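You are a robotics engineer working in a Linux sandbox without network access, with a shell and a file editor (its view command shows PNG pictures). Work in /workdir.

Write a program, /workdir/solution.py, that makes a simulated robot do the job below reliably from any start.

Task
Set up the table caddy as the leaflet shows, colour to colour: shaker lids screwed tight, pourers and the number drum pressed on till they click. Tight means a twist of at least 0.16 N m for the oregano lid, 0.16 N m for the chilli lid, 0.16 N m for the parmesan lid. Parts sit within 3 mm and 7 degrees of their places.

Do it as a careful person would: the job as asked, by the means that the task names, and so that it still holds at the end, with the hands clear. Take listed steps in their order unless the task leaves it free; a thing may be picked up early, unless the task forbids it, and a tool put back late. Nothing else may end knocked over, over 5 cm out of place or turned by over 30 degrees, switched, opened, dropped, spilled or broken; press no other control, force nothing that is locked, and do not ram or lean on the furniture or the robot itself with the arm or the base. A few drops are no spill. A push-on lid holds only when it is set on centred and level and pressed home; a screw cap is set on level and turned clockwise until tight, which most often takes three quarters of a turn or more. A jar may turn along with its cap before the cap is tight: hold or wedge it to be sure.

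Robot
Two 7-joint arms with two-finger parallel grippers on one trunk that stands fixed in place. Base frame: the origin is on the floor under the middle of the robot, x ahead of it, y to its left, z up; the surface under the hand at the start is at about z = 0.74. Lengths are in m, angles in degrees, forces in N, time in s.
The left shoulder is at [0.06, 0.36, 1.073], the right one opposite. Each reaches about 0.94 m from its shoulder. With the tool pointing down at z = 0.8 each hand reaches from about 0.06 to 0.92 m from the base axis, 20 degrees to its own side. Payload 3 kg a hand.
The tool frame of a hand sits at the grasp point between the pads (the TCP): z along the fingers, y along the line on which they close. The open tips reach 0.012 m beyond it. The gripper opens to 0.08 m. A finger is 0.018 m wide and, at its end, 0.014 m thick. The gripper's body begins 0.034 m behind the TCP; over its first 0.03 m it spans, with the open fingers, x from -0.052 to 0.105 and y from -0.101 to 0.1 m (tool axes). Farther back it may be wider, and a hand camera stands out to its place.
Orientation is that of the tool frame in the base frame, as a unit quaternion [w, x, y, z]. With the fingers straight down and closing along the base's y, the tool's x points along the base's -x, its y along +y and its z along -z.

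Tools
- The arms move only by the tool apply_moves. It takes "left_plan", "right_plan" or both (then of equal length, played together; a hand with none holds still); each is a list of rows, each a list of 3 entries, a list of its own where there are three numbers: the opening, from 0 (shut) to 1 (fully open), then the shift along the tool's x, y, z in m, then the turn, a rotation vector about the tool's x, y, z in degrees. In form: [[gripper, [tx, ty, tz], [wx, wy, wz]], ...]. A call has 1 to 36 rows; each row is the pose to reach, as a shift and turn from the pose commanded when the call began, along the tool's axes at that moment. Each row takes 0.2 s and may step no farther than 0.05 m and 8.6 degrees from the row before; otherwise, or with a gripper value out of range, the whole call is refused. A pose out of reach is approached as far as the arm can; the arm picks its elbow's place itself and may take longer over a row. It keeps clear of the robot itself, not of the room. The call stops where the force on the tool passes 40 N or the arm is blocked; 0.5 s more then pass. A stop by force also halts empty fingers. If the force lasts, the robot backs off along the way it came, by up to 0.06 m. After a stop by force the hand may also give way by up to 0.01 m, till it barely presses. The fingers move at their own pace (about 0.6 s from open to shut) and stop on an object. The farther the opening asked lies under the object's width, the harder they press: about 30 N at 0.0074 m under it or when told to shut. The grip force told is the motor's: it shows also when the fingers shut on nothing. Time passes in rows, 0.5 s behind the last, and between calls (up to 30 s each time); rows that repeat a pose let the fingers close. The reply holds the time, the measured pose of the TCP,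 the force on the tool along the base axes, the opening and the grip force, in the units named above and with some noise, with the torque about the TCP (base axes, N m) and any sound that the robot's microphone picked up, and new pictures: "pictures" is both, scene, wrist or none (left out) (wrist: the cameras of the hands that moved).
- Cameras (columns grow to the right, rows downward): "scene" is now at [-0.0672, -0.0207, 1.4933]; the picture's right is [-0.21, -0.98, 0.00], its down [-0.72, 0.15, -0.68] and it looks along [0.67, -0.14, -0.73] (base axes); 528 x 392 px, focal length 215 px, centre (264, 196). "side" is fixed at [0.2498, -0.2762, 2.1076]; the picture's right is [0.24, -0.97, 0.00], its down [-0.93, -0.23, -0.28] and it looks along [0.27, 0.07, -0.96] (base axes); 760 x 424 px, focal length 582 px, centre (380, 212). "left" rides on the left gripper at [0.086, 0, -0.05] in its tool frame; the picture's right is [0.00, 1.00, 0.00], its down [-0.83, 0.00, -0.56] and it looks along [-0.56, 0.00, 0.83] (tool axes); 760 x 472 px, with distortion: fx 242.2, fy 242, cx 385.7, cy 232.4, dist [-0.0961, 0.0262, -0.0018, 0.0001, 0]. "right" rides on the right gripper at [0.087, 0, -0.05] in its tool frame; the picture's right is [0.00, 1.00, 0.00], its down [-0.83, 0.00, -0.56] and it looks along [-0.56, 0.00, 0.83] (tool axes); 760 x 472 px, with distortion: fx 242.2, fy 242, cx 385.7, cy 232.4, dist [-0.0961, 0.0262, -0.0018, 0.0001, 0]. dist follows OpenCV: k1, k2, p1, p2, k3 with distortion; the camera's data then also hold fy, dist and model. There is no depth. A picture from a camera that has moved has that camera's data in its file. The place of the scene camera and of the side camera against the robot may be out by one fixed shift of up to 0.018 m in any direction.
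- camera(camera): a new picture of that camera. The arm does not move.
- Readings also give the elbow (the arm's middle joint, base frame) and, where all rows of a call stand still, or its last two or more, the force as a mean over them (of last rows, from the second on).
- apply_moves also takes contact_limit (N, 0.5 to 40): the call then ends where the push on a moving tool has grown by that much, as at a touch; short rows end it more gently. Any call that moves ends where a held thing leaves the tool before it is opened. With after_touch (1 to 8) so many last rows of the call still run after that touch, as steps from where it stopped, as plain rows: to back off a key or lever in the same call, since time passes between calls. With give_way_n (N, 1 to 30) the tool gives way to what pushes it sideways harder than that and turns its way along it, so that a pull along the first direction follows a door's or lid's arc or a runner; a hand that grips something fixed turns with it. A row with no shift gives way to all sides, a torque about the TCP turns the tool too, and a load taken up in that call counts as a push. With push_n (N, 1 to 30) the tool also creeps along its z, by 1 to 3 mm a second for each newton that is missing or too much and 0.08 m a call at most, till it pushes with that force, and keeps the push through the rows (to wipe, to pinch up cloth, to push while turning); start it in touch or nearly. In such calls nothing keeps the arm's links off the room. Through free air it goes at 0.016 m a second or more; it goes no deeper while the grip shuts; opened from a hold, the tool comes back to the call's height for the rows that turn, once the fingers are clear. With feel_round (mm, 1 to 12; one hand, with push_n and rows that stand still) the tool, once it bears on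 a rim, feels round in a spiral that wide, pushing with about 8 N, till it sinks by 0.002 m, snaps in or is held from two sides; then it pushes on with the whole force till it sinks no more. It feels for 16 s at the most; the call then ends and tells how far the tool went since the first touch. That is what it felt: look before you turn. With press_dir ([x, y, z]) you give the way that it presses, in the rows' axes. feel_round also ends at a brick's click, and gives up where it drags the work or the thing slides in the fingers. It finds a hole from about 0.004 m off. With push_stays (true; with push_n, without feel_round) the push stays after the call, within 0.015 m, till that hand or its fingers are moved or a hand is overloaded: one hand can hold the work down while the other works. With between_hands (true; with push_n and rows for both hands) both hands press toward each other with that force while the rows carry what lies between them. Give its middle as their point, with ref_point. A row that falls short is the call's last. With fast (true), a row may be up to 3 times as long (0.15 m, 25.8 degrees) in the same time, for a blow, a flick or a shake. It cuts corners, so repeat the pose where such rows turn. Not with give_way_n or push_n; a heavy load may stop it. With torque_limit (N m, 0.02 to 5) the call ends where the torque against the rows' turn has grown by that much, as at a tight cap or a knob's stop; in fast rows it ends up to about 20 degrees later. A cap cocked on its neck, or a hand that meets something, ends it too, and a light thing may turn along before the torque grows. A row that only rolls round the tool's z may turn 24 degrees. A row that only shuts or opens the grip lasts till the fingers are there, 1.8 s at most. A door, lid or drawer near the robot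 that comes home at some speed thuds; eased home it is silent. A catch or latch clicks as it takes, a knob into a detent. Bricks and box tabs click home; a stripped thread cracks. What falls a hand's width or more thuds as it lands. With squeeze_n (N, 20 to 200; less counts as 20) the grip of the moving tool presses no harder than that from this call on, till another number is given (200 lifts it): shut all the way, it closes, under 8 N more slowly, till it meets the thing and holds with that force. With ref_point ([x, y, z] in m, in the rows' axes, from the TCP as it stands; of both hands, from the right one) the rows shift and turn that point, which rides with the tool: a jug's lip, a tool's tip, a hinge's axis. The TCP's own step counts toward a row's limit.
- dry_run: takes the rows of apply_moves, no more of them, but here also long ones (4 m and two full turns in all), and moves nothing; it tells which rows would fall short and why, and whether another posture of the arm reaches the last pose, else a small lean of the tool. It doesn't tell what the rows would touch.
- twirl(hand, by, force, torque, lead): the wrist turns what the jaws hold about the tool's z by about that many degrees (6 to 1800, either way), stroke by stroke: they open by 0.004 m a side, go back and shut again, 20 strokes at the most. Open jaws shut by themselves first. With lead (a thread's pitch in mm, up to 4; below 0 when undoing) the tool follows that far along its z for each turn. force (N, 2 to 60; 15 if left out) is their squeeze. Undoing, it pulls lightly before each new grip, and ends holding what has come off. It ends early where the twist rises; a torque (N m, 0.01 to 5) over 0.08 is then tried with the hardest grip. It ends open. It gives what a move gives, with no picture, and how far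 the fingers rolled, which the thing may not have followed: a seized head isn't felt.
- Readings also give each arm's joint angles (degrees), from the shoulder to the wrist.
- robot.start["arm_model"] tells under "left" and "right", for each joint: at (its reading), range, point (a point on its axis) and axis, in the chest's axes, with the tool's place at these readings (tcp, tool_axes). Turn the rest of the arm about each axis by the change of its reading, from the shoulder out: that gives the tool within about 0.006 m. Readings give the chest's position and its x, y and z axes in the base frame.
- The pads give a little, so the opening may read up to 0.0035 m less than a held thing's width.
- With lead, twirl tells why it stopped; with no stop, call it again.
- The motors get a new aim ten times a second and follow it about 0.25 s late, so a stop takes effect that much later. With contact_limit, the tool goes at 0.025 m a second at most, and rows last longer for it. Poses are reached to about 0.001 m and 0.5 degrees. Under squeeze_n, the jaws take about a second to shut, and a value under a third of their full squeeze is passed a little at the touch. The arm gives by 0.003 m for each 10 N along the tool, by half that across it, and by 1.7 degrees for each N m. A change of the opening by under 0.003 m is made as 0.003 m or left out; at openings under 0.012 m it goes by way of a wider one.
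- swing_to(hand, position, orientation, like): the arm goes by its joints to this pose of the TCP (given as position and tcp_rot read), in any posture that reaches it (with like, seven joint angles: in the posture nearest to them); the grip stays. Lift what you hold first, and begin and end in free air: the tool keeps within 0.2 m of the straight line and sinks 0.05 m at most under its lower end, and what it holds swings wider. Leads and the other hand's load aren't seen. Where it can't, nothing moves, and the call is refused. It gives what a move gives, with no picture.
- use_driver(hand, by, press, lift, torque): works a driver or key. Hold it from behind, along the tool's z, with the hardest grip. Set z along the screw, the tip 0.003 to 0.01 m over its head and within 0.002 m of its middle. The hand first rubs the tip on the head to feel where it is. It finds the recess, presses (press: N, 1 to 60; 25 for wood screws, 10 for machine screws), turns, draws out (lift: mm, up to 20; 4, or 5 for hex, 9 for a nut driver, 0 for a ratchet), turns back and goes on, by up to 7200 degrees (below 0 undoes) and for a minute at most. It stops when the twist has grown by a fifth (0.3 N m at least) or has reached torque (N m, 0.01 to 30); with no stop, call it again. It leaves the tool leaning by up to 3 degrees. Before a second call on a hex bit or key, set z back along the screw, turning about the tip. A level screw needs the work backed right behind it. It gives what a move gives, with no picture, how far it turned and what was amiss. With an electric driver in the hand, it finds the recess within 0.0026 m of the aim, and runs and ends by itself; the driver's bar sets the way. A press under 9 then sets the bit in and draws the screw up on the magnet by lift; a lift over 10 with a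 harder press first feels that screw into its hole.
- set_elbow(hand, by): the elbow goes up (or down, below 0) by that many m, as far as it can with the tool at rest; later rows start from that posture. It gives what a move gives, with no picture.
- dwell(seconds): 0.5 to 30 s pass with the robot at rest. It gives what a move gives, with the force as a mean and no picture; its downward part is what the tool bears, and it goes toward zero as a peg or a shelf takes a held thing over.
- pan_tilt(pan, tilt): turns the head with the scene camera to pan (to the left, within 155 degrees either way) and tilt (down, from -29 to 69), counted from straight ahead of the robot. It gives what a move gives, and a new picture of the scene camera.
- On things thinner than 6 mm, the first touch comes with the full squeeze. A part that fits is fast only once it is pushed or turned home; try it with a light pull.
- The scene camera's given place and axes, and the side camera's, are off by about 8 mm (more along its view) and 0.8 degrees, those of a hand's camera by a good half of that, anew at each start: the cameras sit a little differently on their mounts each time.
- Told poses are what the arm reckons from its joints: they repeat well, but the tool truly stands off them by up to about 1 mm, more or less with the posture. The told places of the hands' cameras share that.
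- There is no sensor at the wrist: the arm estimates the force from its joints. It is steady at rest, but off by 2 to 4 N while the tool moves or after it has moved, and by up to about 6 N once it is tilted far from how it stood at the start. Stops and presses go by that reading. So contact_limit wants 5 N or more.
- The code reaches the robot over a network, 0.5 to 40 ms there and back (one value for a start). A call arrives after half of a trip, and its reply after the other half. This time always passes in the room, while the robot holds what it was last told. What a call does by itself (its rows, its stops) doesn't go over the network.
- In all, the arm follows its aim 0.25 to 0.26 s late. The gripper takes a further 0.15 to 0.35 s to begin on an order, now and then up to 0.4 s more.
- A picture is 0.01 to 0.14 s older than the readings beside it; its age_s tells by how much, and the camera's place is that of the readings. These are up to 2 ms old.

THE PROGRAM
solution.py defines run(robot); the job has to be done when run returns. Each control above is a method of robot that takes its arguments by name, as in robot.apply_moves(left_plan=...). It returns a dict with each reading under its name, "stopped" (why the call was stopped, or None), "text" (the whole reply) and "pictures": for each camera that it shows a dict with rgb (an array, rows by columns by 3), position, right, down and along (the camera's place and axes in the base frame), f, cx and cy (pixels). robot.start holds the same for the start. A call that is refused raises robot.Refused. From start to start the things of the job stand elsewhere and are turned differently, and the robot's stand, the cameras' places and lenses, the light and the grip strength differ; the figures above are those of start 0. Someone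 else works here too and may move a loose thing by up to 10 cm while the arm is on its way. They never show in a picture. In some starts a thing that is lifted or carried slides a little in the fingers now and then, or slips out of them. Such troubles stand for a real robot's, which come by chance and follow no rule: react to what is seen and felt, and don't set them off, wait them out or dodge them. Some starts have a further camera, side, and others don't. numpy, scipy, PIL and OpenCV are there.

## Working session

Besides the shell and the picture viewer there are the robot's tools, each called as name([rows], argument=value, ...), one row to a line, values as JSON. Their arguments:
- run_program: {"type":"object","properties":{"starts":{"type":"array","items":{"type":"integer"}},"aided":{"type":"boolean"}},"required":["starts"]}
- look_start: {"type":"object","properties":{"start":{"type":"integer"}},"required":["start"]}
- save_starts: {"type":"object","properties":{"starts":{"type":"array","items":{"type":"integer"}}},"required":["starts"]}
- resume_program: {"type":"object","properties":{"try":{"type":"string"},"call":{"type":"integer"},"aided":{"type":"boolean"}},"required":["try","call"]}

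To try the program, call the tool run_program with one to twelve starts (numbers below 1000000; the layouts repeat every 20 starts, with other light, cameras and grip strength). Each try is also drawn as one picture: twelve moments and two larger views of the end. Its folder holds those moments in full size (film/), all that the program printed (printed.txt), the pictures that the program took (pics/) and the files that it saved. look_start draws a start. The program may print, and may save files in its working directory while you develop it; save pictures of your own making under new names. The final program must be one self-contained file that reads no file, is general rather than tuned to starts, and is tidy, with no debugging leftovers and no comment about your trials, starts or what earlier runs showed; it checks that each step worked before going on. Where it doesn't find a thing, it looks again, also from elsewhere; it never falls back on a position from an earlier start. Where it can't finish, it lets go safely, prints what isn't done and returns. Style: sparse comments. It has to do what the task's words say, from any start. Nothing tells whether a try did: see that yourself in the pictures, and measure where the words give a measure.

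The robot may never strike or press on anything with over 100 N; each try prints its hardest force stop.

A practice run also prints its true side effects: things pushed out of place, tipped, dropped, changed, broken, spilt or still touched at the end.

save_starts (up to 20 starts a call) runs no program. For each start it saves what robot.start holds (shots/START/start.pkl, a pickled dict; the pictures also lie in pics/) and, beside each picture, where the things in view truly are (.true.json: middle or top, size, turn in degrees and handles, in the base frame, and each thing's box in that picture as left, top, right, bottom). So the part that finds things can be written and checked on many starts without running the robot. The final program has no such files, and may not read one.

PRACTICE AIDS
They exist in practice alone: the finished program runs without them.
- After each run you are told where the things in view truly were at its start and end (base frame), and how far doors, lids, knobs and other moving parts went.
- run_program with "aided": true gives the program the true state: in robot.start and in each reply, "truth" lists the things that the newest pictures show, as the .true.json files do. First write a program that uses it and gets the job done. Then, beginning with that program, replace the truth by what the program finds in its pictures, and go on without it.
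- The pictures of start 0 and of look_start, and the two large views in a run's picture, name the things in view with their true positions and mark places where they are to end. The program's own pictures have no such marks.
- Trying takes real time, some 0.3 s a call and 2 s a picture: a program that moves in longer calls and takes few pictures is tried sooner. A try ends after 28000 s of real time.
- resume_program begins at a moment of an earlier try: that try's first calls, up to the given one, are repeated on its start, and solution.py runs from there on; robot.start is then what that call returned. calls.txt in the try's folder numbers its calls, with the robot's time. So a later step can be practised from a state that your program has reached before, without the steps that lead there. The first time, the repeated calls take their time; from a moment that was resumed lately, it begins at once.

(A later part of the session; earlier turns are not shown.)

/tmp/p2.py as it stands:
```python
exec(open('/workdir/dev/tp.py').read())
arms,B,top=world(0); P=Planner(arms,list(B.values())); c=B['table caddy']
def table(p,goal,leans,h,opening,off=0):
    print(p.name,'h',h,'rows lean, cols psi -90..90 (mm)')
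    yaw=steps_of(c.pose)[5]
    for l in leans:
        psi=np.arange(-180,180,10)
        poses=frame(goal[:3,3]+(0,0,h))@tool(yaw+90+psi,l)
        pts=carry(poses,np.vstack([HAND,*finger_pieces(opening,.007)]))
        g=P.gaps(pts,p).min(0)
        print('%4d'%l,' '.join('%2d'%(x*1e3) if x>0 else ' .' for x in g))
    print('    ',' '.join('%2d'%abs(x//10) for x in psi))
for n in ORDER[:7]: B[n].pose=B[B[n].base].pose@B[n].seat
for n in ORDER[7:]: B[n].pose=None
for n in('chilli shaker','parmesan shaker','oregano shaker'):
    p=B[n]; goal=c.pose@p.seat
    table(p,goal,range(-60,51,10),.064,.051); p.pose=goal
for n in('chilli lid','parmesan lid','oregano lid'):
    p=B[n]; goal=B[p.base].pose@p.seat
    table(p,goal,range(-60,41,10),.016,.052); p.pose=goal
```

```bash
cd /workdir && cat src/p2.py; cat dev/build.py; ls dev; ls; ls runs 2>/dev/null | tail -20
```

```text
# ---------------------------------------------------------------- vision

GRID, EDGE_WEIGHT = 0.005, 0.15
TABLE_COLOUR = np.array([0.87, 1, 1.11])
HUES = {"red": (2, 12, 0.3), "wood": (28, 11, 0.25), "yellow": (50, 9, 0.35),
        "green": (135, 35, 0.18), "blue": (219, 14, 0.33), "purple": (292, 28, 0.25)}
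TINTS = [*HUES, "white", "table", "filled", "light"]


def classify(rgb, balance):
    """How well each colour fits each tint, from 0 to 1."""
    even = (rgb * balance + 4).astype(np.float32)
    hue, colourful, _ = np.moveaxis(cv2.cvtColor(even.reshape(1, -1, 3), cv2.COLOR_RGB2HSV).reshape(even.shape), -1, 0)
    fit = {name: ramp(abs((hue - middle + 180) % 360 - 180), width * 1.3, width * 0.7) * ramp(colourful, least, least + 0.15)
           for name, (middle, width, least) in HUES.items()}
    cool = np.log(even[..., 2] / even[..., 0])
    level = ramp(abs(np.log(even[..., 1] ** 2 / even[..., 0] / even[..., 2]) - 0.03), 0.2, 0.1)
    burnt = ramp(rgb.max(-1), 244, 252) * ramp(colourful, 0.35, 0.25)
    table = ramp(cool, 0.09, 0.19) * ramp(cool, 0.5, 0.4) * level
    white = ramp(cool, 0.19, 0.09) * ramp(cool, -0.4, -0.25) * level
    fit["table"] = np.maximum(table, 0.6 * burnt)
    fit["white"] = white * (1 - burnt) + np.minimum(white + 0.1, 0.5) * burnt
    fit["filled"] = (1 - table) * (1 - 0.5 * burnt)
    fit["light"] = np.log(even[..., 0]) / np.log(300)
    return np.stack([fit[name] for name in TINTS])


class Camera:
    """A wrist camera: its lens, its mount on the hand and its colour cast."""

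    def __init__(self, picture, hand):
        self.focal = np.array([picture["f"], picture.get("fy", picture["f"])], np.float32)
        self.middle = np.array([picture["cx"], picture["cy"]], np.float32)
        self.bend = np.array(picture.get("dist", np.zeros(5)), np.float32)
        self.mount = inverse(hand) @ self.told(picture)
        self.told_mount = self.mount.copy()
        self.balance = self.palette = None

    @staticmethod
    def told(picture):
        axes = Rotation.from_matrix(np.array([picture["right"], picture["down"], picture["along"]]).T)
        return frame(picture["position"], axes.as_rotvec(degrees=True))

    def pixels(self, local):
        depth = np.maximum(local[..., 2], 0.1 * abs(local[..., :2]).max(-1) + 1e-6)
        x, y = local[..., 0] / depth, local[..., 1] / depth
        k1, k2, p1, p2, k3 = self.bend
        r = np.minimum(x * x + y * y, 6)
        gain = 1 + r * (k1 + r * (k2 + r * k3))
        bent = [x * gain + 2 * p1 * x * y + p2 * (r + 2 * x * x), y * gain + p1 * (r + 2 * y * y) + 2 * p2 * x * y]
        return np.stack(bent, -1) * self.focal + self.middle

    def balance_on_table(self, views):
        grid = np.stack(np.meshgrid(np.arange(0.45, 0.8, 0.005), np.arange(-0.45, 0.4, 0.005), [TABLE]), -1)
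        colours = []
        for view in views:
            row, column, inside = view.lookup(grid.reshape(-1, 3))
            colours.append(view.rgb[row[inside], column[inside]])
        colours = np.vstack(colours).astype(float)
        colours = colours[(colours.max(1) < 245) & (colours[:, 1] > 60) & (colours[:, 2] > 0.9 * colours[:, 0])]
        self.balance = TABLE_COLOUR / np.median(colours / colours[:, 1:2], 0)
        cube = np.stack(np.meshgrid(*[np.arange(64) * 4 + 1.5] * 3, indexing="ij"), -1).reshape(-1, 3)
        self.palette = (255 * classify(cube, self.balance)).astype(np.uint8)


class View:
    """One wrist picture, with the pose and the opening of the hand that took it."""

    def __init__(self, camera, picture, position, opening):
        self.camera, self.opening, self.rgb = camera, opening, np.ascontiguousarray(picture["rgb"])
        self.hand = camera.told(picture) @ inverse(camera.told_mount)
        self.hand[:3, 3] = position
        coarse = (cv2.GaussianBlur(self.rgb, (3, 3), 0.7) >> 2).astype(np.int32)
        self.shades = coarse[..., 0] << 12 | coarse[..., 1] << 6 | coarse[..., 2]
        self.clear = np.ones(self.shades.shape, np.uint8)
        self.hide([])

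    @property
    def pose(self):
        return self.hand @ self.camera.mount

    def project(self, points):
        return self.camera.pixels(carry(inverse(self.pose).astype(points.dtype), points))

    def lookup(self, points):
        """Row and column of each point, and whether it is in plain sight."""
        pixels = np.rint(self.project(points)).astype(np.int32)
        row, column = (np.clip(pixels[..., 1 - k], 0, self.shades.shape[k] - 1) for k in (0, 1))
        return row, column, (row == pixels[..., 1]) & (column == pixels[..., 0]) & (self.clear[row, column] > 0)

    def tint(self, points, tints):
        row, column, seen = self.lookup(points)
        return self.camera.palette[tints, self.shades[row, column]] / np.float32(255), seen

    def hide(self, bodies):
        """Masks out the hand and the given bodies."""
        self.clear[:] = 0
        self.clear[4:-4, 4:-4] = 1
        front = PALM[0][PALM[0][:, 2] > -0.035]
        fingers = finger_pieces(self.opening, 0.01)
        pieces = fingers + [np.vstack([part, part * (1, 1, 2)]) for part in (front[abs(front[:, 1] - y) < 0.03] for y in np.arange(-0.08, 0.09, 0.04))]
        outlines = [self.project(carry(self.hand, piece)) for piece in pieces]
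        for body in bodies:
            local = carry(inverse(self.pose) @ body.pose, body.corners)
            if local[:, 2].max() > 0.02:
                outlines.append(self.camera.pixels(local[local[:, 2] > 0]))
        for outline in outlines:
            hull = cv2.convexHull(np.rint(outline).astype(np.int32))
            cv2.fillConvexPoly(self.clear, hull, 0)
            cv2.polylines(self.clear, [hull], True, 0, 5)


class Matcher:
    """Rates poses of a body by how well the pictures show its tints there."""

    def __init__(self, body, views, rest=None):
        marks = body.marks() + ([body.surround(rest)] if rest is not None else [])
        self.body, self.views = body, views
        self.tints = np.concatenate([[TINTS.index(tint)] * len(points) for tint, points, _ in marks])
        self.points, self.normals = (np.vstack([mark[k] for mark in marks]).astype(np.float32) for k in (1, 2))
        groups = (self.tints[:, None] == np.unique(self.tints)).astype(np.float32)
        self.groups = groups / groups.sum(0)

    def rate(self, poses):
        """Scores from 0 to 1."""
        poses = poses.astype(np.float32)
        points = carry(poses, self.points)
        normals = self.normals @ np.swapaxes(poses[:, :3, :3], 1, 2)
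        agree = shown = 0
        for view in self.views:
            ray = view.pose[:3, 3].astype(np.float32) - points
            distance = np.sqrt((ray * ray).sum(-1))
            value, seen = view.tint(points, self.tints)
            weight = seen * np.maximum((ray * normals).sum(-1) / distance - 0.1, 0) * np.minimum(0.3 / distance, 1.5) ** 2
            agree, shown = agree + (weight * value) @ self.groups, shown + weight @ self.groups
        fits = (agree + 0.4 * 0.015) / (shown + 0.015)
        return np.exp(np.log(fits + 0.01).mean(1))

    def search(self, pose, shifts, turn, heading=0, rounds=4, count=200):
        """Cross-entropy search over shifts along and across a heading, and over turns about the vertical."""
        pivot = frame(carry(pose, self.body.heart)[0], (0, 0, heading))
        middle, spread = np.zeros(6), np.array([*shifts, 0, 0, 0, turn])
        for _ in range(rounds):
            tries = np.vstack([middle, middle + spread * RANDOM.standard_normal((count, 6))])
            poses = pivot @ frame(tries[:, :3], tries[:, 3:]) @ inverse(pivot) @ pose
            scores = self.rate(poses)
            best = np.argsort(-scores)[:count // 12]
            middle, spread = tries[best[0]], 0.2 * spread + 0.7 * tries[best].std(0)
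        return poses[best[0]]

    def settle(self, pose):
        """Fits a resting pose to the edges. The score then counts both tints and edges."""
        turning = 4 if self.body.turns or tilt_of(pose) > 45 else 0
        pivot = frame(carry(pose, self.body.heart)[0])
        fit = align(self.body, pose, self.views, (0.004, 0.004, 0, 0, 0, turning), pivot, reaches=(6, 3))
        return np.sqrt(self.rate(fit.pose[None])[0] * (fit.close + 2) / (fit.traced + 10)), fit.pose


def plane(height, centre=(0.65, -0.05), reach=(0.5, 0.75)):
    xs, ys = (np.arange(c - r, c + r, GRID) for c, r in zip(centre, reach))
    return np.stack(np.meshgrid(xs, ys, [height], indexing="ij"), -1)[:, :, 0].astype(np.float32)


def evidence(views, grid, tint):
    """How strongly the views agree on the tint at each point of the grid."""
    agree = shown = 0
    for view in views:
        value, seen = view.tint(grid, TINTS.index(tint))
        weight = seen / ((grid - view.pose[:3, 3]) ** 2).sum(-1)
        agree, shown = agree + weight * value, shown + weight
    return agree / (shown + 2)


def table_top(views):
    """The outline of the table top."""
    grid = plane(TABLE)
    bare = (gaussian_filter(evidence(views, grid, "table"), 2) > 0.5).astype(np.uint8)
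    _, labels, stats, _ = cv2.connectedComponentsWithStats(bare)
    return cv2.convexHull(grid[labels == 1 + stats[1:, cv2.CC_STAT_AREA].argmax()][:, :2].copy())


def inside(outline, spot):
    return cv2.pointPolygonTest(outline, (float(spot[0]), float(spot[1])), True)


def find(body, views, others, lying, table, **area):
    """The score of the best pose of the body at rest on the table, and that pose."""
    for view in views:
        view.hide(others)
    rest = body.stance(lying)
    grid = plane(carry(rest, body.heart)[0, 2], **area)
    on_top = np.zeros(grid.shape[:2], np.uint8)
    cv2.fillConvexPoly(on_top, np.rint((table[:, 0, ::-1] - grid[0, 0, 1::-1]) / GRID).astype(np.int32), 1)
    strength = gaussian_filter(on_top * evidence(views, grid, body.key.side), max(2, body.radius / 0.01))
    peaks = np.argwhere((strength == maximum_filter(strength, 7)) & (strength > 0.05))
    spots = [grid[i, j] * (1, 1, 0) for i, j in sorted(peaks, key=lambda peak: -strength[tuple(peak)])]
    spots = [spot for spot in spots if all(other.gap(spot + (0, 0, TABLE + 0.008))[0] > 0.005 for other in others)]
    headings = np.arange(0, 180 if body.turns == 2 else 360, 10) if lying or body.turns else np.zeros(1)
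    spread = np.array([body.height / 4, 0.005, 0] if lying else [max(0.012, body.radius / 4)] * 2 + [0])
    found = 0, None
    for spot in spots[:8]:
        near = sorted(views, key=lambda view: np.linalg.norm(view.pose[:3, 3] - spot - (0, 0, TABLE))
                      + 0.2 * (not view.lookup(spot[None] + (0, 0, TABLE + 0.03))[2][0]))[:6]
        matcher = Matcher(body, near, rest)
        shifts = spread * RANDOM.standard_normal((len(headings), 400 // len(headings) + 20, 3))
        poses = frame(spot) @ spin(headings)[:, None] @ frame(shifts) @ rest
        scores = matcher.rate(poses.reshape(-1, 4, 4)).reshape(poses.shape[:2])
        best = scores.max(1)
        tops = np.flatnonzero(best == maximum_filter(best, 9, mode="wrap"))
        for k in sorted(tops, key=lambda k: -best[k])[:3]:
            if best[k] > max(0.25, 0.6 * found[0]):
                start, turn = poses[k, scores[k].argmax()], 5 * (len(headings) > 1)
                score, pose = matcher.settle(matcher.search(start, 0.7 * spread[:2], turn, headings[k], count=120))
                if score > found[0] and inside(table, pose[:2, 3]) > 0:
                    found = score, pose
    return found


def trace(body, pose, view, reach):
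    """Finds the body's outline within reach pixels: model points, edge pixels and edge normals."""
    pieces = list(body.outline(carry(inverse(pose), view.pose[:3, 3])[0]))
    tints = np.concatenate([np.full(len(piece[1]), TINTS.index(piece[0])) for piece in pieces])
    points, tangents, outward = (np.vstack([piece[k] for piece in pieces]) for k in (1, 2, 3))
    pixels, ahead, beyond = (view.project(carry(pose, points + 1e-4 * way)) for way in (0, tangents, outward))
    along = unit(ahead - pixels)
    across = along[:, ::-1] * (1, -1)
    across *= np.sign(((beyond - pixels) * across).sum(1))[:, None]
    seen = view.lookup(carry(pose, points))[2]
    if not seen.any():
        return points[seen], pixels[seen], across[seen], 0
    tints, points, pixels, along, across = (item[seen] for item in (tints, points, pixels, along, across))

    offsets = np.arange(-reach - 4, reach + 4.1, 0.5)
    line = pixels[:, None] + offsets[:, None] * across[:, None]
    colours = sum(cv2.remap(view.rgb, (line + k * along[:, None]).astype(np.float32), None, cv2.INTER_LINEAR,
                            borderMode=cv2.BORDER_REPLICATE).astype(np.float32) for k in (-1, 0, 1)) / 3
    index = np.arange(len(points))
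    fall = -gaussian_filter1d(classify(colours, view.camera.balance)[tints, index], 2, axis=1, order=1)
    fall /= np.where(tints == TINTS.index("light"), 0.002, 0.05)[:, None]
    rough = (np.minimum(fall, 3 + fall / 10) * (1 - 0.4 * (offsets / (reach + 4)) ** 2))[:, 8:-8].argmax(1) + 8

    # The colour change itself places the edge more exactly than the tint does.
    change = colours[index, rough + 5] - colours[index, rough - 5]
    slope = gaussian_filter1d((colours * unit(change)[:, None]).sum(2), 1.6, axis=1, order=1)
    window = rough[:, None] + np.arange(-4, 5)
    peak = window[index, slope[index[:, None], window].argmax(1)]
    left, top, right = (slope[index, peak + k] for k in (-1, 0, 1))
    offset = offsets[peak] + 0.25 * (left - right) / np.minimum(left - 2 * top + right, -1e-6)
    good = (fall[index, rough] > 1) & (top >= np.maximum(left, right)) & (top > 1) & (abs(offset) < reach)
    return points[good], (pixels + offset[:, None] * across)[good], across[good], len(points)


Fit = namedtuple("Fit", "pose traced close share")


def align(body, pose, views, sigma, pivot=None, reaches=(6, 3, 2), mount=None):
    """Fits a pose to the edges in the views. sigma: how far it may be off, along and about pivot's axes.

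    With mount, the same six figures for the camera's place on the hand, which is then corrected too.
    """
    pivot = frame(pose[:3, 3]) if pivot is None else pivot
    camera, first_mount = views[0].camera, views[0].camera.mount
    sigma = np.r_[sigma, np.zeros(6) if mount is None else mount]
    free = np.flatnonzero(sigma)

    def placed(state):
        step = np.zeros(12)
        step[free] = state * sigma[free]
        if mount is not None:
            camera.mount = first_mount @ frame(step[6:9], step[9:])
        return pivot @ frame(step[:3], step[3:6]) @ inverse(pivot) @ pose

    def misses(state):
        now = placed(state)
        return np.concatenate([((view.project(carry(now, points)) - pixels) * across).sum(1)
                               for view, (points, pixels, across, _) in zip(views, edges)])

    state = np.zeros(len(free))
    for reach in reaches:
        now = placed(state)
        edges = [trace(body, now, view, reach) for view in views]
        miss = misses(state)
        slopes = np.stack([(misses(state + 1e-3 * way) - miss) / 1e-3 for way in np.eye(len(free))], 1)
        step = np.zeros(len(free))
        for scale in np.geomspace(reach, max(0.4, reach / 6), 6):
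            weight = EDGE_WEIGHT / (1 + ((miss + slopes @ step) / scale) ** 2) ** 2
            normal = slopes.T @ (weight[:, None] * slopes) + np.eye(len(free))
            step = -np.linalg.solve(normal, slopes.T @ (weight * miss) + state)
        state = state + step
    close = int((abs(misses(state)) < 1).sum())
    traced = sum(edge[3] for edge in edges)
    return Fit(placed(state), traced, close, close / max(1, traced))
import sys
src=''.join(open(f'/workdir/src/p{i}.py').read() for i in (1,2,3,4))
if len(sys.argv)>1 and sys.argv[1]=='final': open('/workdir/solution.py','w').write(src)
else:
    resume=sys.argv[2] if len(sys.argv)>2 and sys.argv[2]!='-' else None
    extra=sys.argv[3] if len(sys.argv)>3 else ''
    open('/workdir/solution.py','w').write(src+open('/workdir/dev/harness.py').read()+f'\nRESUME = {resume!r}\n'+extra+'\n')
build.py
cam.py
harness.py
kin.py
leaflets.pkl
lg.py
lids.py
mock.py
slides.py
sum.py
tp.py
tv.py
x2.py
x3.py
x4.py
xcore.py
dev
exp1.py
lib0.py
pics
runs
shots
solution.py
src
start0
v
012_start8
012_start9
014_start0
014_start13
014_start17
014_start4
014_start7
015_start0
015_start13
015_start17
015_start2
015_start4
015_start9
016_start0
017_start0
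017_start11
017_start2
017_start4
017_start8
017_start9
```

```bash
cd /workdir && cat dev/harness.py; cat dev/lids.py; cat dev/sum.py; cat dev/slides.py; cat /tmp/ed.py; cat /tmp/g2.py
```

```text
# ================= dev harness =================
import pickle, time, traceback, os
np.set_printoptions(precision=1, suppress=True, linewidth=220)
H = dict(log=[], looks=[], truth={}, n=0, t=0, job=None, phase='')


def say(*a):
    with open('dev.txt', 'a') as f: print(f"[{H['n']} {H['t']:.0f}s]", *a, file=f)


_print = print
def print(*a, **k):
    if 'file' not in k: say('PRINT', *a)
    _print(*a, **k)


class Rec:
    def __init__(s, robot):
        s.__dict__.update(robot=robot, start=robot.start, Refused=robot.Refused)
        for t in robot.start.get('truth', []): H['truth'][t['name']] = t

    def __getattr__(s, n):
        if n.startswith('__'): raise AttributeError(n)
        def f(**kw):
            H['n'] += 1
            try: r = getattr(s.robot, n)(**kw)
            except s.Refused as e:
                say('REFUSED', n, e); H['n'] -= 1; raise
            H['t'] = r.get('time_s', H['t'])
            for t in r.get('truth', []): H['truth'][t['name']] = dict(t, n=H['n'])
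            H['log'].append((H['n'], n, kw, {k: v for k, v in r.items() if k != 'pictures'}))
            if n != 'camera':
                extra = [l for l in r['text'].split('\n') if not l.startswith(('left_', 'right_', 'chest', 'head', 'time_s', 'left joints', 'right joints', 'pictures')) and 'changed by as much' not in l]
                extra = [l for l in extra if 'stops so far' not in l]
                if extra: say('   >', n, ' | '.join(extra)[:260])
            return r
        return f


def terr(body, pose=None):
    t = H['truth'].get(body.name)
    pose = body.pose if pose is None else pose
    if not t or pose is None: return '?'
    d = (carry(pose, np.array([[0, 0, body.height / 2]]))[0] - t['centre']) * 1e3
    return f"{d} tilt {tilt_of(pose):.1f}/{t['tilt']}" + ('' if H['n'] - t.get('n', 0) < 2 else ' (old)')


def wrap(cls, name, before=None, after=None):
    old = getattr(cls, name)
    def new(self, *a, **k):
        if before: before(self, *a, **k)
        r = old(self, *a, **k)
        if after: after(self, r, *a, **k)
        return r
    setattr(cls, name, new)


def snap(arm, view):
    sc = H['job'].scene
    H['looks'].append(dict(n=H['n'], side=arm.side, hand=view.hand.copy(), opening=view.opening, mount=arm.camera.mount.copy(), phase=H['phase'],
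        balance=arm.camera.balance, poses={k: None if b.pose is None else b.pose.copy() for k, b in sc.bodies.items()}, load=arm.load and arm.load.name, grasp=arm.grasp,
        placed=[k for k, b in sc.bodies.items() if b.placed], truth=dict(H['truth']), table=sc.table))


def phase(label):
    def f(self, *a, **k): H['phase'] = label
    return f


def lean_of(p): return np.degrees(np.arctan2(-p[2, 0], -p[2, 2]))
def head_of(p): return np.degrees(np.arctan2(-p[0, 1], p[1, 1]))


def checkpoint(job, part):
    say('=====', part.name)
    keep = [(a.robot, a.camera.palette) for a in job.arms]; robot = job.robot; job.robot = None
    over = {k: job.__dict__.pop(k) for k in ('survey', 'make_room', 'install') if k in job.__dict__}
    for a in job.arms: a.robot = a.camera.palette = None
    try:
        import io
        class P(pickle.Pickler):
            def persistent_id(s, o): return o.__name__ if isinstance(o, type) and globals().get(o.__name__) is o and o.__module__ == Job.__module__ else None
        with open(f"state_{H['n']}.pkl", 'wb') as f: P(f).dump(job)
    except Exception as e: say('no checkpoint', e)
    for a, k in zip(job.arms, keep): a.robot, a.camera.palette = k
    job.robot = robot; job.__dict__.update(over)


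def restore(path, robot):
    class U(pickle.Unpickler):
        def persistent_load(s, n): return globals()[n]
    job = U(open(path, 'rb')).load()
    cube = np.stack(np.meshgrid(*[np.arange(64) * 4 + 1.5] * 3, indexing="ij"), -1).reshape(-1, 3)
    for a in job.arms:
        a.robot = robot; a.camera.palette = (255 * classify(cube, a.camera.balance)).astype(np.uint8)
    fresh = make_parts()
    for k, p in job.scene.parts.items():
        keep = {x: getattr(p, x) for x in ('pose', 'placed', 'relayed') if hasattr(p, x)}
        p.__dict__.update(fresh[k].__dict__); p.__dict__.update(keep)
    return job


def after_lower(job, h, arm, target, *a, **k):
    p = arm.load; T = H['truth']; s = ''
    if p and p.name in T and p.base in T:
        b = T[p.base]; g = carry(frame(b['centre'], (0, 0, b['yaw'])), p.seat[None, :3, 3])[0]
        d = (np.array(T[p.name]['centre']) - g) * 1e3; y = target[:3, 1]
        s = f"true off x {d @ np.cross((0, 0, 1), y):.1f} y {d @ y:.1f} z {T[p.name]['centre'][2]} tilt {T[p.name]['tilt']}"
    say(f'  lower h={h * 1e3:.1f}', 'stop' if arm.stopped else 'free', 'dev', (arm.pose - target)[:2, 3] * 1e3, 'F', arm.force, s)


def instrument():
    wrap(Arm, 'look', after=lambda arm, v: snap(arm, v))
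    wrap(Job, 'install', before=checkpoint)
    wrap(Job, 'survey', after=lambda j, r: say('survey', '; '.join(f"{''.join(w[:2] for w in k.split())} {terr(b).split(' tilt')[0]}" for k, b in j.scene.bodies.items())))
    wrap(Job, 'hunt', before=lambda j, p: (say('HUNT', p.name), phase('hunt')(j)), after=lambda j, r, p: say(' hunted', terr(p)))
    wrap(Job, 'pick', before=lambda j, p, pl: (phase('pick ' + p.name)(j), say(f' pick {p.name} {pl.arm.side} cost {pl.cost:.1f} lean {lean_of(pl.start.pose):.0f}>{lean_of(pl.end.pose):.0f} head {head_of(pl.start.pose):.0f}>{head_of(pl.end.pose):.0f}')))
    wrap(Job, 'take_over', before=lambda j, a, p, g: (phase('closed ' + p.name)(j), say(f'  closed w={a.width}', terr(p))), after=lambda j, r, a, p, g: say('  grasp', terr(p, a.pose @ a.grasp), f'seen {a.seen.share:.2f}/{a.seen.traced}', steps_of(a.seen.pose @ inverse(a.grasp)) * ([1e3] * 3 + [1] * 3)))
    wrap(Job, 'seat', before=lambda j, pl: phase('seat ' + pl.arm.load.name)(j))
    wrap(Job, 'set_down', before=lambda j, arm, *a: (phase('down ' + arm.load.name)(j), say('  set down')))
    wrap(Job, 'screw', before=lambda j, p: phase('screw ' + p.name)(j), after=lambda j, r, p: say('  screwed', H['truth'].get(p.name, {}).get('centre')))
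    wrap(Scene, 'load_in_view', after=lambda s, f, a, v, g, r: a.seen is not None and H['phase'][:6] != 'closed' and say(f'   load {f.share:.2f}/{f.traced}', steps_of(f.pose @ inverse(a.seen.pose)) * ([1e3] * 3 + [1] * 3), terr(a.load, v.hand @ a.grasp)))
    wrap(Scene, 'measure', after=lambda s, f, b, v, *a, **k: H['phase'][:4] in ('seat', 'scre') and all(b is not x.load for x in H['job'].arms) and say(f'   {b.kind} {f.share:.2f}/{f.traced} moved', (f.pose - b.pose)[:3, 3] * 1e3, terr(b, f.pose)))
    wrap(Job, 'lower', after=after_lower)
    wrap(Job, 'press_home', after=lambda j, r, a, *x: a.load.kind in ('pourer', 'drum') and say('  press', r, a.force, H['truth'].get(a.load.name, {}).get('centre'), 'est', terr(a.load, a.pose @ a.grasp)))
    wrap(Arm, 'follow', after=lambda a, r, *x, **k: 'push_n' in k and H['phase'][:4] == 'scre' and say('   stroke z', a.pose[2, 3], a.force, [(t['centre'], t['yaw']) for t in (H['truth'].get(H['phase'][6:]), H['truth'].get(H['phase'][6:-3] + 'shaker')) if t]))
    wrap(Job, 'recover', before=lambda j: (say('RECOVER'), phase('recover')(j)))
    wrap(Job, 'make_room', before=phase('room'))
    wrap(Job, 'draw_caddy', after=lambda j, r, *a: say('drawn', terr(j.scene.caddy), H['truth'].get('table caddy')))
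    wrap(Job, 'clear_away', before=lambda j, p, *a: say(' aside', p.name))
    oldsettle, oldconfirm = Matcher.settle, Scene.confirm
    def confirm(s, part, views, *a):
        rec = []; before = part.pose
        Matcher.settle = lambda m, p: (rec.append(oldsettle(m, p)), rec[-1])[1]
        try: ok = oldconfirm(s, part, views, *a)
        finally: Matcher.settle = oldsettle
        d = np.linalg.norm((part.pose - before)[:3, 3])
        if not a or not ok or d > .005: say('   confirm', part.name, ok, f'{rec[0][0]:.2f}/{max(r[0] for r in rec):.2f}' if rec else 'unseen', f'moved {d * 1e3:.0f}', terr(part))
        return ok
    Scene.confirm = confirm
    old = Job.__init__
    def init(self, robot):
        old(self, robot); H['job'] = self
        if RESUME:
            self.__dict__.update(restore(RESUME, robot).__dict__)
            self.survey = self.make_room = lambda: None; self.robot = robot
    Job.__init__ = init


real_run = run


def run(robot):
    instrument(); t0 = time.process_time()
    if RESUME: H['n'] = int(RESUME.split('_')[-1][:-4])
    try: real_run(Rec(robot))
    except Exception: traceback.print_exc(file=__import__('sys').stdout)
    finally:
        say('cpu', round(time.process_time() - t0))
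        pickle.dump(dict(log=H['log'], looks=H['looks']), open('log.pkl', 'wb'))
exec(open('/workdir/dev/lg.py').read())
for run in sorted(os.listdir('/workdir/runs')):
    if run[:3] not in sys.argv[1:] or not os.path.exists(f'/workdir/runs/{run}/log.pkl'): continue
    groups=[]; last=-9
    for n,name,kw,r in L(run)['log']:
        if kw.get('push_n')==30 and (kw.get('left_plan') or kw.get('right_plan'))[0][0]>0:
            h='left' if 'left_plan' in kw else 'right'; p=qpose(r,h)
            if n-last>8: groups.append([])
            last=n; T={t['name']:t for t in r.get('truth',[])}
            lid=min((k for k in T if k.endswith('lid')),key=lambda k:np.linalg.norm(T[k]['centre']-p[:3,3]),default=None)
            rel=T[lid]['yaw']-T[lid[:-3]+'shaker']['yaw'] if lid and lid[:-3]+'shaker' in T else np.nan
            groups[-1].append((p[:3,3]*1e3,rel,np.linalg.norm(kw[h+'_plan'][-1][2]),lean_of(p),r['stopped'],lid,T[lid]['tilt'] if lid else 0))
    for g in groups:
        ref=np.median([x[0] for x in g[1:4]],0); rel=-np.unwrap([x[1] for x in g],period=360); rel-=rel[0]
        print(run[4:],(g[0][5] or '')[:3],f'lean {g[0][3]:.0f} x{g[-1][2]:.0f}',' '.join(f"{r:.0f}/{g[0][0][2]-x[0][2]:.1f}/{np.linalg.norm((x[0]-ref)[:2]):.1f}"+'!'*bool(x[4])+(f't{x[6]}' if x[6]>2 else '') for r,x in list(zip(rel,g))[-6:]))
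import sys,glob,re
for f in sorted(x for p in sys.argv[1:] for x in glob.glob(f'/workdir/runs/{p}*/dev.txt')):
    print('##',f.split('/')[-2]); cur=''; probes={}; conf=[]
    for l in open(f):
        l=l.rstrip()
        if '=====' in l: cur=l.split('===== ')[1]
        if 'lower h=' in l: probes[cur]=probes.get(cur,0)+1
        m=re.search(r'confirm (.*) True (\d\.\d+)/(\d\.\d+) moved (\d+)',l)
        if m and int(m[4])<6:
            if float(m[2])<.45: conf.append(m[1]+' '+m[2])
            continue
        if re.search(r'PRINT|RECOVER|HUNT|hunted|confirm.*(False|moved \d\d|moved [6-9])|REFUSED|aside|drawn|cpu|heard: (?!snap)|left the tool|passed its limit|blocked|short',l) and 'is set up' not in l: print('  ',l[:200])
    print('   probes',{k:v for k,v in probes.items() if v>1},'low',conf)
exec(open('/workdir/dev/lg.py').read())
for run in sorted(os.listdir('/workdir/runs')):
    if run[:3] not in sys.argv[1:] or not os.path.exists(f'/workdir/runs/{run}/log.pkl'): continue
    log=L(run)['log']; last={}; held={}
    for n,name,kw,r in log:
        T={t['name']:t for t in r.get('truth',[])}
        for k,t in T.items():
            c=np.array(t['centre'])
            if k in last and k not in [v[0] for v in held.values()]:
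                if np.linalg.norm(c-last[k][0])>.006 and last[k][0][2]<.81 and c[2]<.81: print(run,n,'MOVED',k,last[k][0],c,'tilt',t['tilt'],name)
            last[k]=c,n
        if name=='camera': continue
        for h in('left','right'):
            p=qpose(r,h); w=r[h+'_gripper_width']
            if r[h+'_grip_force']>8 and T:
                if h not in held:
                    k=min(T,key=lambda k:np.linalg.norm(T[k]['centre']-p[:3,3]+(0,0,.05*('cruet' in k)+.03*('sha' in k)))); held[h]=[k,None]
                k=held[h][0]
                if k in T:
                    loc=carry(inverse(p),np.array([T[k]['centre']]))[0]
                    if held[h][1] is not None and np.linalg.norm(loc-held[h][1])>.0025 and 'contact_limit' not in kw and 'push_n' not in kw and not prevc: print(run,n,'SLID',k,(loc-held[h][1])*1e3,'tilt',T[k]['tilt'],'w',w,name,'z',p[2,3].round(3))
                    held[h][1]=loc
            else: held.pop(h,None)
        prevc='contact_limit' in kw or 'push_n' in kw
        for l in r['text'].split('\n'):
            if 'left the tool' in l or 'heard' in l and 'snap' not in l: print(run,n,l[:150])
def sub(f,a,b,n=1):
    f=f'/workdir/src/{f}.py' if '/' not in f else f
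    s=open(f).read(); assert s.count(a)>=1,(f,a); assert n is None or s.count(a)==n,(f,a,s.count(a)); open(f,'w').write(s.replace(a,b))
exec(open('/workdir/dev/lg.py').read())
def show(run,a,b,nm):
    for n,name,kw,r in L(run)['log']:
        if a<=n<=b and name!='camera':
            h=kw.get('hand') or ('left' if 'left_plan' in kw else 'right'); p=qpose(r,h); T={t['name']:t for t in r['truth']}
            print(n,name[:5],kw.get('push_n',''),(p[:3,3]*1e3).round(1),f'{lean_of(p):.0f}/{head_of(p):.0f}','F',r[h+'_contact_force'],[(T[k]['centre'],T[k]['yaw'],T[k]['tilt']) for k in (nm+' lid',nm+' shaker') if k in T],T.get('table caddy',{}).get('centre'))
if __name__=='__main__': show(sys.argv[1],int(sys.argv[2]),int(sys.argv[3]),sys.argv[4])
```

```bash
cd /workdir && python3 dev/lids.py 017 2>&1 | cut -c1-260 | head -80; ls runs/017_start4 | head -30
```

```text
start0 chi lean -40 x80 237/1.8/0.8 311/2.3/0.5 391/3.2/0.8 466/3.7/1.1 536/4.1/1.7 540/3.6/3.7
start0 par lean 30 x75 393/3.5/1.3 437/3.9/1.6 491/4.1/1.4 530/4.5/1.3 540/4.7/1.8 539/4.6/2.3
start0 ore lean -41 x90 268/2.4/0.9 358/3.1/0.6 447/3.8/1.6 533/4.8/2.0 540/4.6/1.3 540/4.6/3.8
start11 chi lean 19 x65 346/3.0/1.7 408/3.8/1.5 469/4.2/1.2 528/4.9/1.3 541/5.0/5.7 540/4.8/2.4
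start11 par lean 19 x65 317/1.5/1.1t5 381/2.9/1.0 422/2.6/0.9t5 488/4.0/1.2 540/4.3/2.4 540/3.4/1.6t5
start11 ore lean 29 x85 248/2.4/0.5 333/3.0/0.9 417/3.7/1.7 500/4.7/1.5 540/5.0/0.6 539/5.0/1.2
start2 chi lean 29 x70 348/3.0/1.6 417/3.6/1.3 487/4.0/0.3 541/4.9/2.0 541/4.8/0.2 540/4.8/3.1
start2 par lean 30 x70 277/2.0/1.0 346/2.7/1.1 415/3.3/1.8 482/3.8/1.1 540/4.5/2.2 540/2.8/3.8!
start2 ore lean 29 x80 316/2.8/0.9 396/3.6/0.7 475/4.2/1.4 540/4.8/0.9 540/4.7/4.0 540/4.8/2.6
start4 chi lean 29 x70 342/3.2/0.2 411/3.9/0.7 480/4.3/1.5 533/4.9/2.4 541/5.4/5.0 541/5.1/2.1
start4 par lean 30 x70 339/2.7/0.4 409/3.6/1.1 475/4.0/0.7 534/4.6/1.3 540/4.6/1.5 540/4.5/1.4
start4 ore lean -29 x85 335/3.3/0.7 420/4.0/0.6 504/4.6/1.2 539/5.0/6.5 540/5.1/7.5 540/5.1/9.3
start8 chi lean -40 x55 329/3.0/1.1 384/3.3/1.0 439/4.0/1.2 494/4.3/1.1 535/4.8/1.0 541/4.0/2.6
start8 par lean -40 x65 324/2.9/1.2 389/3.3/1.0 453/4.0/1.1 517/4.5/0.4 540/4.3/3.7 540/3.4/4.2t6
start8 ore lean -41 x90 268/2.1/0.8 358/2.3/0.7 446/3.4/1.7 534/4.1/1.2 540/4.0/3.0 539/4.2/2.8
start9 chi lean 39 x75 298/2.5/0.6 371/3.1/2.1 443/3.6/1.4 511/4.3/0.9 540/4.4/2.5 541/3.4/8.4t3
start9 par lean 31 x70 277/2.3/0.4 346/2.8/0.7 414/3.3/0.5 482/3.9/0.6 538/4.5/0.4 540/4.3/3.7
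start9 ore lean 10 x65 92/0.2/2.0 97/0.3/2.3 101/0.3/1.9t3 105/0.4/2.6 108/0.2/1.8t3 110/0.0/2.2t3
calls.txt
dev.txt
film
film.png
log.pkl
pics
printed.txt
solution.py
state_106.pkl
state_127.pkl
state_146.pkl
state_153.pkl
state_172.pkl
state_194.pkl
state_213.pkl
state_233.pkl
state_253.pkl
state_30.pkl
state_309.pkl
state_367.pkl
state_425.pkl
state_48.pkl
state_68.pkl
state_86.pkl
```

```bash
cd /workdir && cat runs/017_start4/printed.txt | head -40; ls runs; sed -n 1,80p dev/lg.py; python3 /tmp/g2.py 017_start4 440 480 oregano | cut -c1-250
```

```text
The caddy is set up.
002_start4
003_start4
004_start0
005_start12
005_start17
006_start17
007_start17
008_start17
009_start17
010_start17
011_start17
012_start1
012_start11
012_start13
012_start16
012_start18
012_start19
012_start2
012_start3
012_start4
012_start6
012_start8
012_start9
014_start0
014_start13
014_start17
014_start4
014_start7
015_start0
015_start13
015_start17
015_start2
015_start4
015_start9
016_start0
017_start0
017_start11
017_start2
017_start4
017_start8
017_start9
import os; os.environ['OPENBLAS_NUM_THREADS']='1'
import sys,pickle,time,json,glob
exec(''.join(open(f'/workdir/src/p{i}.py').read() for i in (1,2,3,4)))
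np.set_printoptions(precision=3,suppress=True,linewidth=220)
from PIL import Image
import functools
@functools.lru_cache(4)
def L(run): return pickle.load(open(f'/workdir/runs/{run}/log.pkl','rb'))
def qpose(r,h):
    q=r[h+'_tcp_rot']; return frame(r[h+'_position'],Rotation.from_quat([*q[1:],q[0]]).as_rotvec(degrees=True))
def lean_of(p): return np.degrees(np.arctan2(-p[2,0],-p[2,2]))
def head_of(p): return np.degrees(np.arctan2(-p[0,1],p[1,1]))
def calls(run,a,b,names=()):
    for n,name,kw,r in L(run)['log']:
        if a<=n<=b:
            h=kw.get('hand') or kw.get('camera') or ('left' if 'left_plan' in kw else 'right')
            s=f'{n} {name} {h} '
            if name=='apply_moves':
                rows=kw[h+'_plan']; s+=f"{len(rows)} rows last {rows[-1][0]:.2f} {np.array(rows[-1][1])} {np.array(rows[-1][2]).round(1)} { {k:v for k,v in kw.items() if 'plan' not in k and k!='press_dir'} }"
            if h+'_position' in r:
                p=qpose(r,h); s+=f" -> {p[:3,3]} lean {lean_of(p):.0f} head {head_of(p):.0f} w {r[h+'_gripper_width']} F {r[h+'_contact_force']} q {np.array(r[h+'_joint angles']).round()} {str(r.get('stopped') or '')[:40]}"
            for t in r.get('truth',[]):
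                if any(x in t['name'] for x in names): s+=f"\n        {t['name']} {t['centre']} yaw {t['yaw']} tilt {t['tilt']}"
            print(s)
def rebuild(run,n):
    """The view of call n and the scene as it was believed to be then."""
    looks=L(run)['looks']; i=next(i for i,x in enumerate(looks) if x['n']==n); k=looks[i]
    f=sorted((x for x in glob.glob(f'/workdir/runs/{run}/pics/*.png') if '/000_' not in x),key=lambda x:int(x.split('/')[-1].split('_')[0]))[i]; assert k['side'] in f
    pic=json.load(open(f[:-3]+'json')); pic['rgb']=np.array(Image.open(f).convert('RGB'))
    cam=Camera(pic,k['hand']); cam.mount=k['mount'].copy(); cam.balance=k['balance']
    if cam.balance is not None:
        cube=np.stack(np.meshgrid(*[np.arange(64)*4+1.5]*3,indexing='ij'),-1).reshape(-1,3); cam.palette=(255*classify(cube,cam.balance)).astype(np.uint8)
    v=View(cam,pic,k['hand'][:3,3],k['opening']); v.hand=k['hand'].copy()
    sc=Scene(); sc.table=k['table']
    for name,b in sc.bodies.items():
        b.pose=k['poses'].get(name); b.placed=name in k['placed']
        if b.placed: b.on=b.base; sc.caddy.empty.discard(name)
    if k['load']: sc.bodies[k['load']].pose=v.hand@k['grasp']
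    return v,sc,k
def draw(view,bodies,mask=True,zoom=1,box=None,edges=0):
    im=view.rgb.copy()
    if mask: im[view.clear==0]//=2
    x0,y0,x1,y1=box or (0,0,760,472)
    im=cv2.resize(im[y0:y1,x0:x1],None,fx=zoom,fy=zoom,interpolation=cv2.INTER_CUBIC)
    def dot(u,c):
        if abs(u).max()<2000: cv2.circle(im,(int(round((u[0]-x0+.5)*zoom-.5)),int(round((u[1]-y0+.5)*zoom-.5))),int(zoom>2),c,-1)
    for b in bodies:
        if b.pose is None: continue
        for piece in b.outline(carry(inverse(b.pose),view.pose[:3,3])[0]):
            for u in view.project(carry(b.pose,piece[1])): dot(u,(0,255,255))
        if edges:
            for u in trace(b,b.pose,view,edges)[1]: dot(u,(255,0,0))
    return im
def sheet(ims,name='/workdir/v/a.png',cols=2):
    ims=list(ims)
    while len(ims)%cols: ims.append(np.zeros_like(ims[0]))
    cv2.imwrite(name,np.vstack([np.hstack(ims[i:i+cols]) for i in range(0,len(ims),cols)])[...,::-1])
if len(sys.argv)>3 and sys.argv[0].endswith('lg.py'): calls(sys.argv[1],int(sys.argv[2]),int(sys.argv[3]),sys.argv[4:])
def survey_views(run):
    looks=[k for k in L(run)['looks'] if k['phase']=='']; cams={}; views=[]
    later=L(run)['looks'][len(looks):]
    for k in looks:
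        v,sc,_=rebuild(run,k['n']); h=k['side']
        if h not in cams:
            last=[x for x in L(run)['looks'] if x['side']==h][-1]; cam=cams[h]=v.camera; cam.mount=last['mount'].copy(); cam.balance=last['balance']
            cube=np.stack(np.meshgrid(*[np.arange(64)*4+1.5]*3,indexing='ij'),-1).reshape(-1,3); cam.palette=(255*classify(cube,cam.balance)).astype(np.uint8)
        v.camera=cams[h]; views.append(v)
    sc=Scene(); k=later[0]; sc.table=k['table']; sc.caddy.pose=k['poses']['table caddy']; sc.leaflet.pose=k['poses']['leaflet']
    return views,sc,looks[-1]['truth']
441 apply  [632.1  95.3 825. ] 10/-137 F [-0.2, 0.9, 1.5] [([0.637, -0.093, 0.823], 7.0, 11), ([0.642, -0.097, 0.789], 173.0, 11)] [0.593, -0.005, 0.753]
442 apply  [632.9  95.5 820.2] 10/-137 F [-0.2, 1.0, 1.5] [([0.637, -0.093, 0.823], 6.0, 11), ([0.642, -0.097, 0.789], 173.0, 11)] [0.593, -0.005, 0.753]
443 apply  [632.2  94.8 830.1] 10/-137 F [-0.5, 1.2, 0.7] [([0.637, -0.093, 0.823], 6.0, 11), ([0.642, -0.097, 0.789], 173.0, 11)] [0.593, -0.005, 0.753]
445 apply  [631.1  94.  823.8] 10/-137 F [-1.1, 1.3, 0.2] [([0.637, -0.093, 0.823], 6.0, 11), ([0.642, -0.097, 0.789], 173.0, 11)] [0.593, -0.005, 0.753]
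446 apply  [631.3  94.2 820.4] 10/-137 F [-0.4, 1.2, 0.5] [([0.645, -0.1, 0.821], 5.0, 0), ([0.646, -0.101, 0.786], 172.0, 0)] [0.593, -0.005, 0.753]
447 apply  [631.1  93.9 829.6] 10/-137 F [-0.4, 1.5, -0.9] [([0.646, -0.101, 0.821], 5.0, 0), ([0.646, -0.101, 0.786], 172.0, 0)] [0.593, -0.005, 0.753]
449 apply  [633.1  95.8 824. ] 10/-137 F [-0.4, 1.7, 0.9] [([0.646, -0.101, 0.821], 5.0, 0), ([0.646, -0.101, 0.786], 172.0, 0)] [0.593, -0.005, 0.753]
450 apply  [634.4  95.8 802.3] 10/-137 F [3.0, 2.2, 0.1] [([0.646, -0.101, 0.821], 5.0, 0), ([0.646, -0.101, 0.786], 172.0, 0)] [0.593, -0.005, 0.753]
451 apply  [633.2  95.9 802.3] 10/-137 F [0.0, 0.8, 0.8] [([0.646, -0.101, 0.821], 5.0, 0), ([0.646, -0.101, 0.786], 172.0, 0)] [0.593, -0.005, 0.753]
452 apply  [632.9  95.6 845. ] 10/-137 F [0.4, 1.6, 0.3] [([0.646, -0.101, 0.821], 5.0, 0), ([0.646, -0.101, 0.786], 172.0, 0)] [0.593, -0.005, 0.753]
453 apply  [632.7  95.5 922.7] 10/-137 F [-0.1, 0.9, 0.8] [([0.646, -0.101, 0.821], 5.0, 0), ([0.646, -0.101, 0.786], 172.0, 0)] [0.593, -0.005, 0.753]
454 swing  [ 436.5 -192.2 1051.9] -1/112 F [-0.7, 1.7, 1.7] [([0.646, -0.101, 0.821], 5.0, 0), ([0.646, -0.101, 0.786], 172.0, 0)] [0.593, -0.005, 0.753]
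455 swing  [ 300.  -479.9 1120.6] -0/-0 F [-1.4, 2.6, 1.6] [([0.646, -0.101, 0.821], 5.0, 0), ([0.646, -0.101, 0.786], 172.0, 0)] [0.593, -0.005, 0.753]
```

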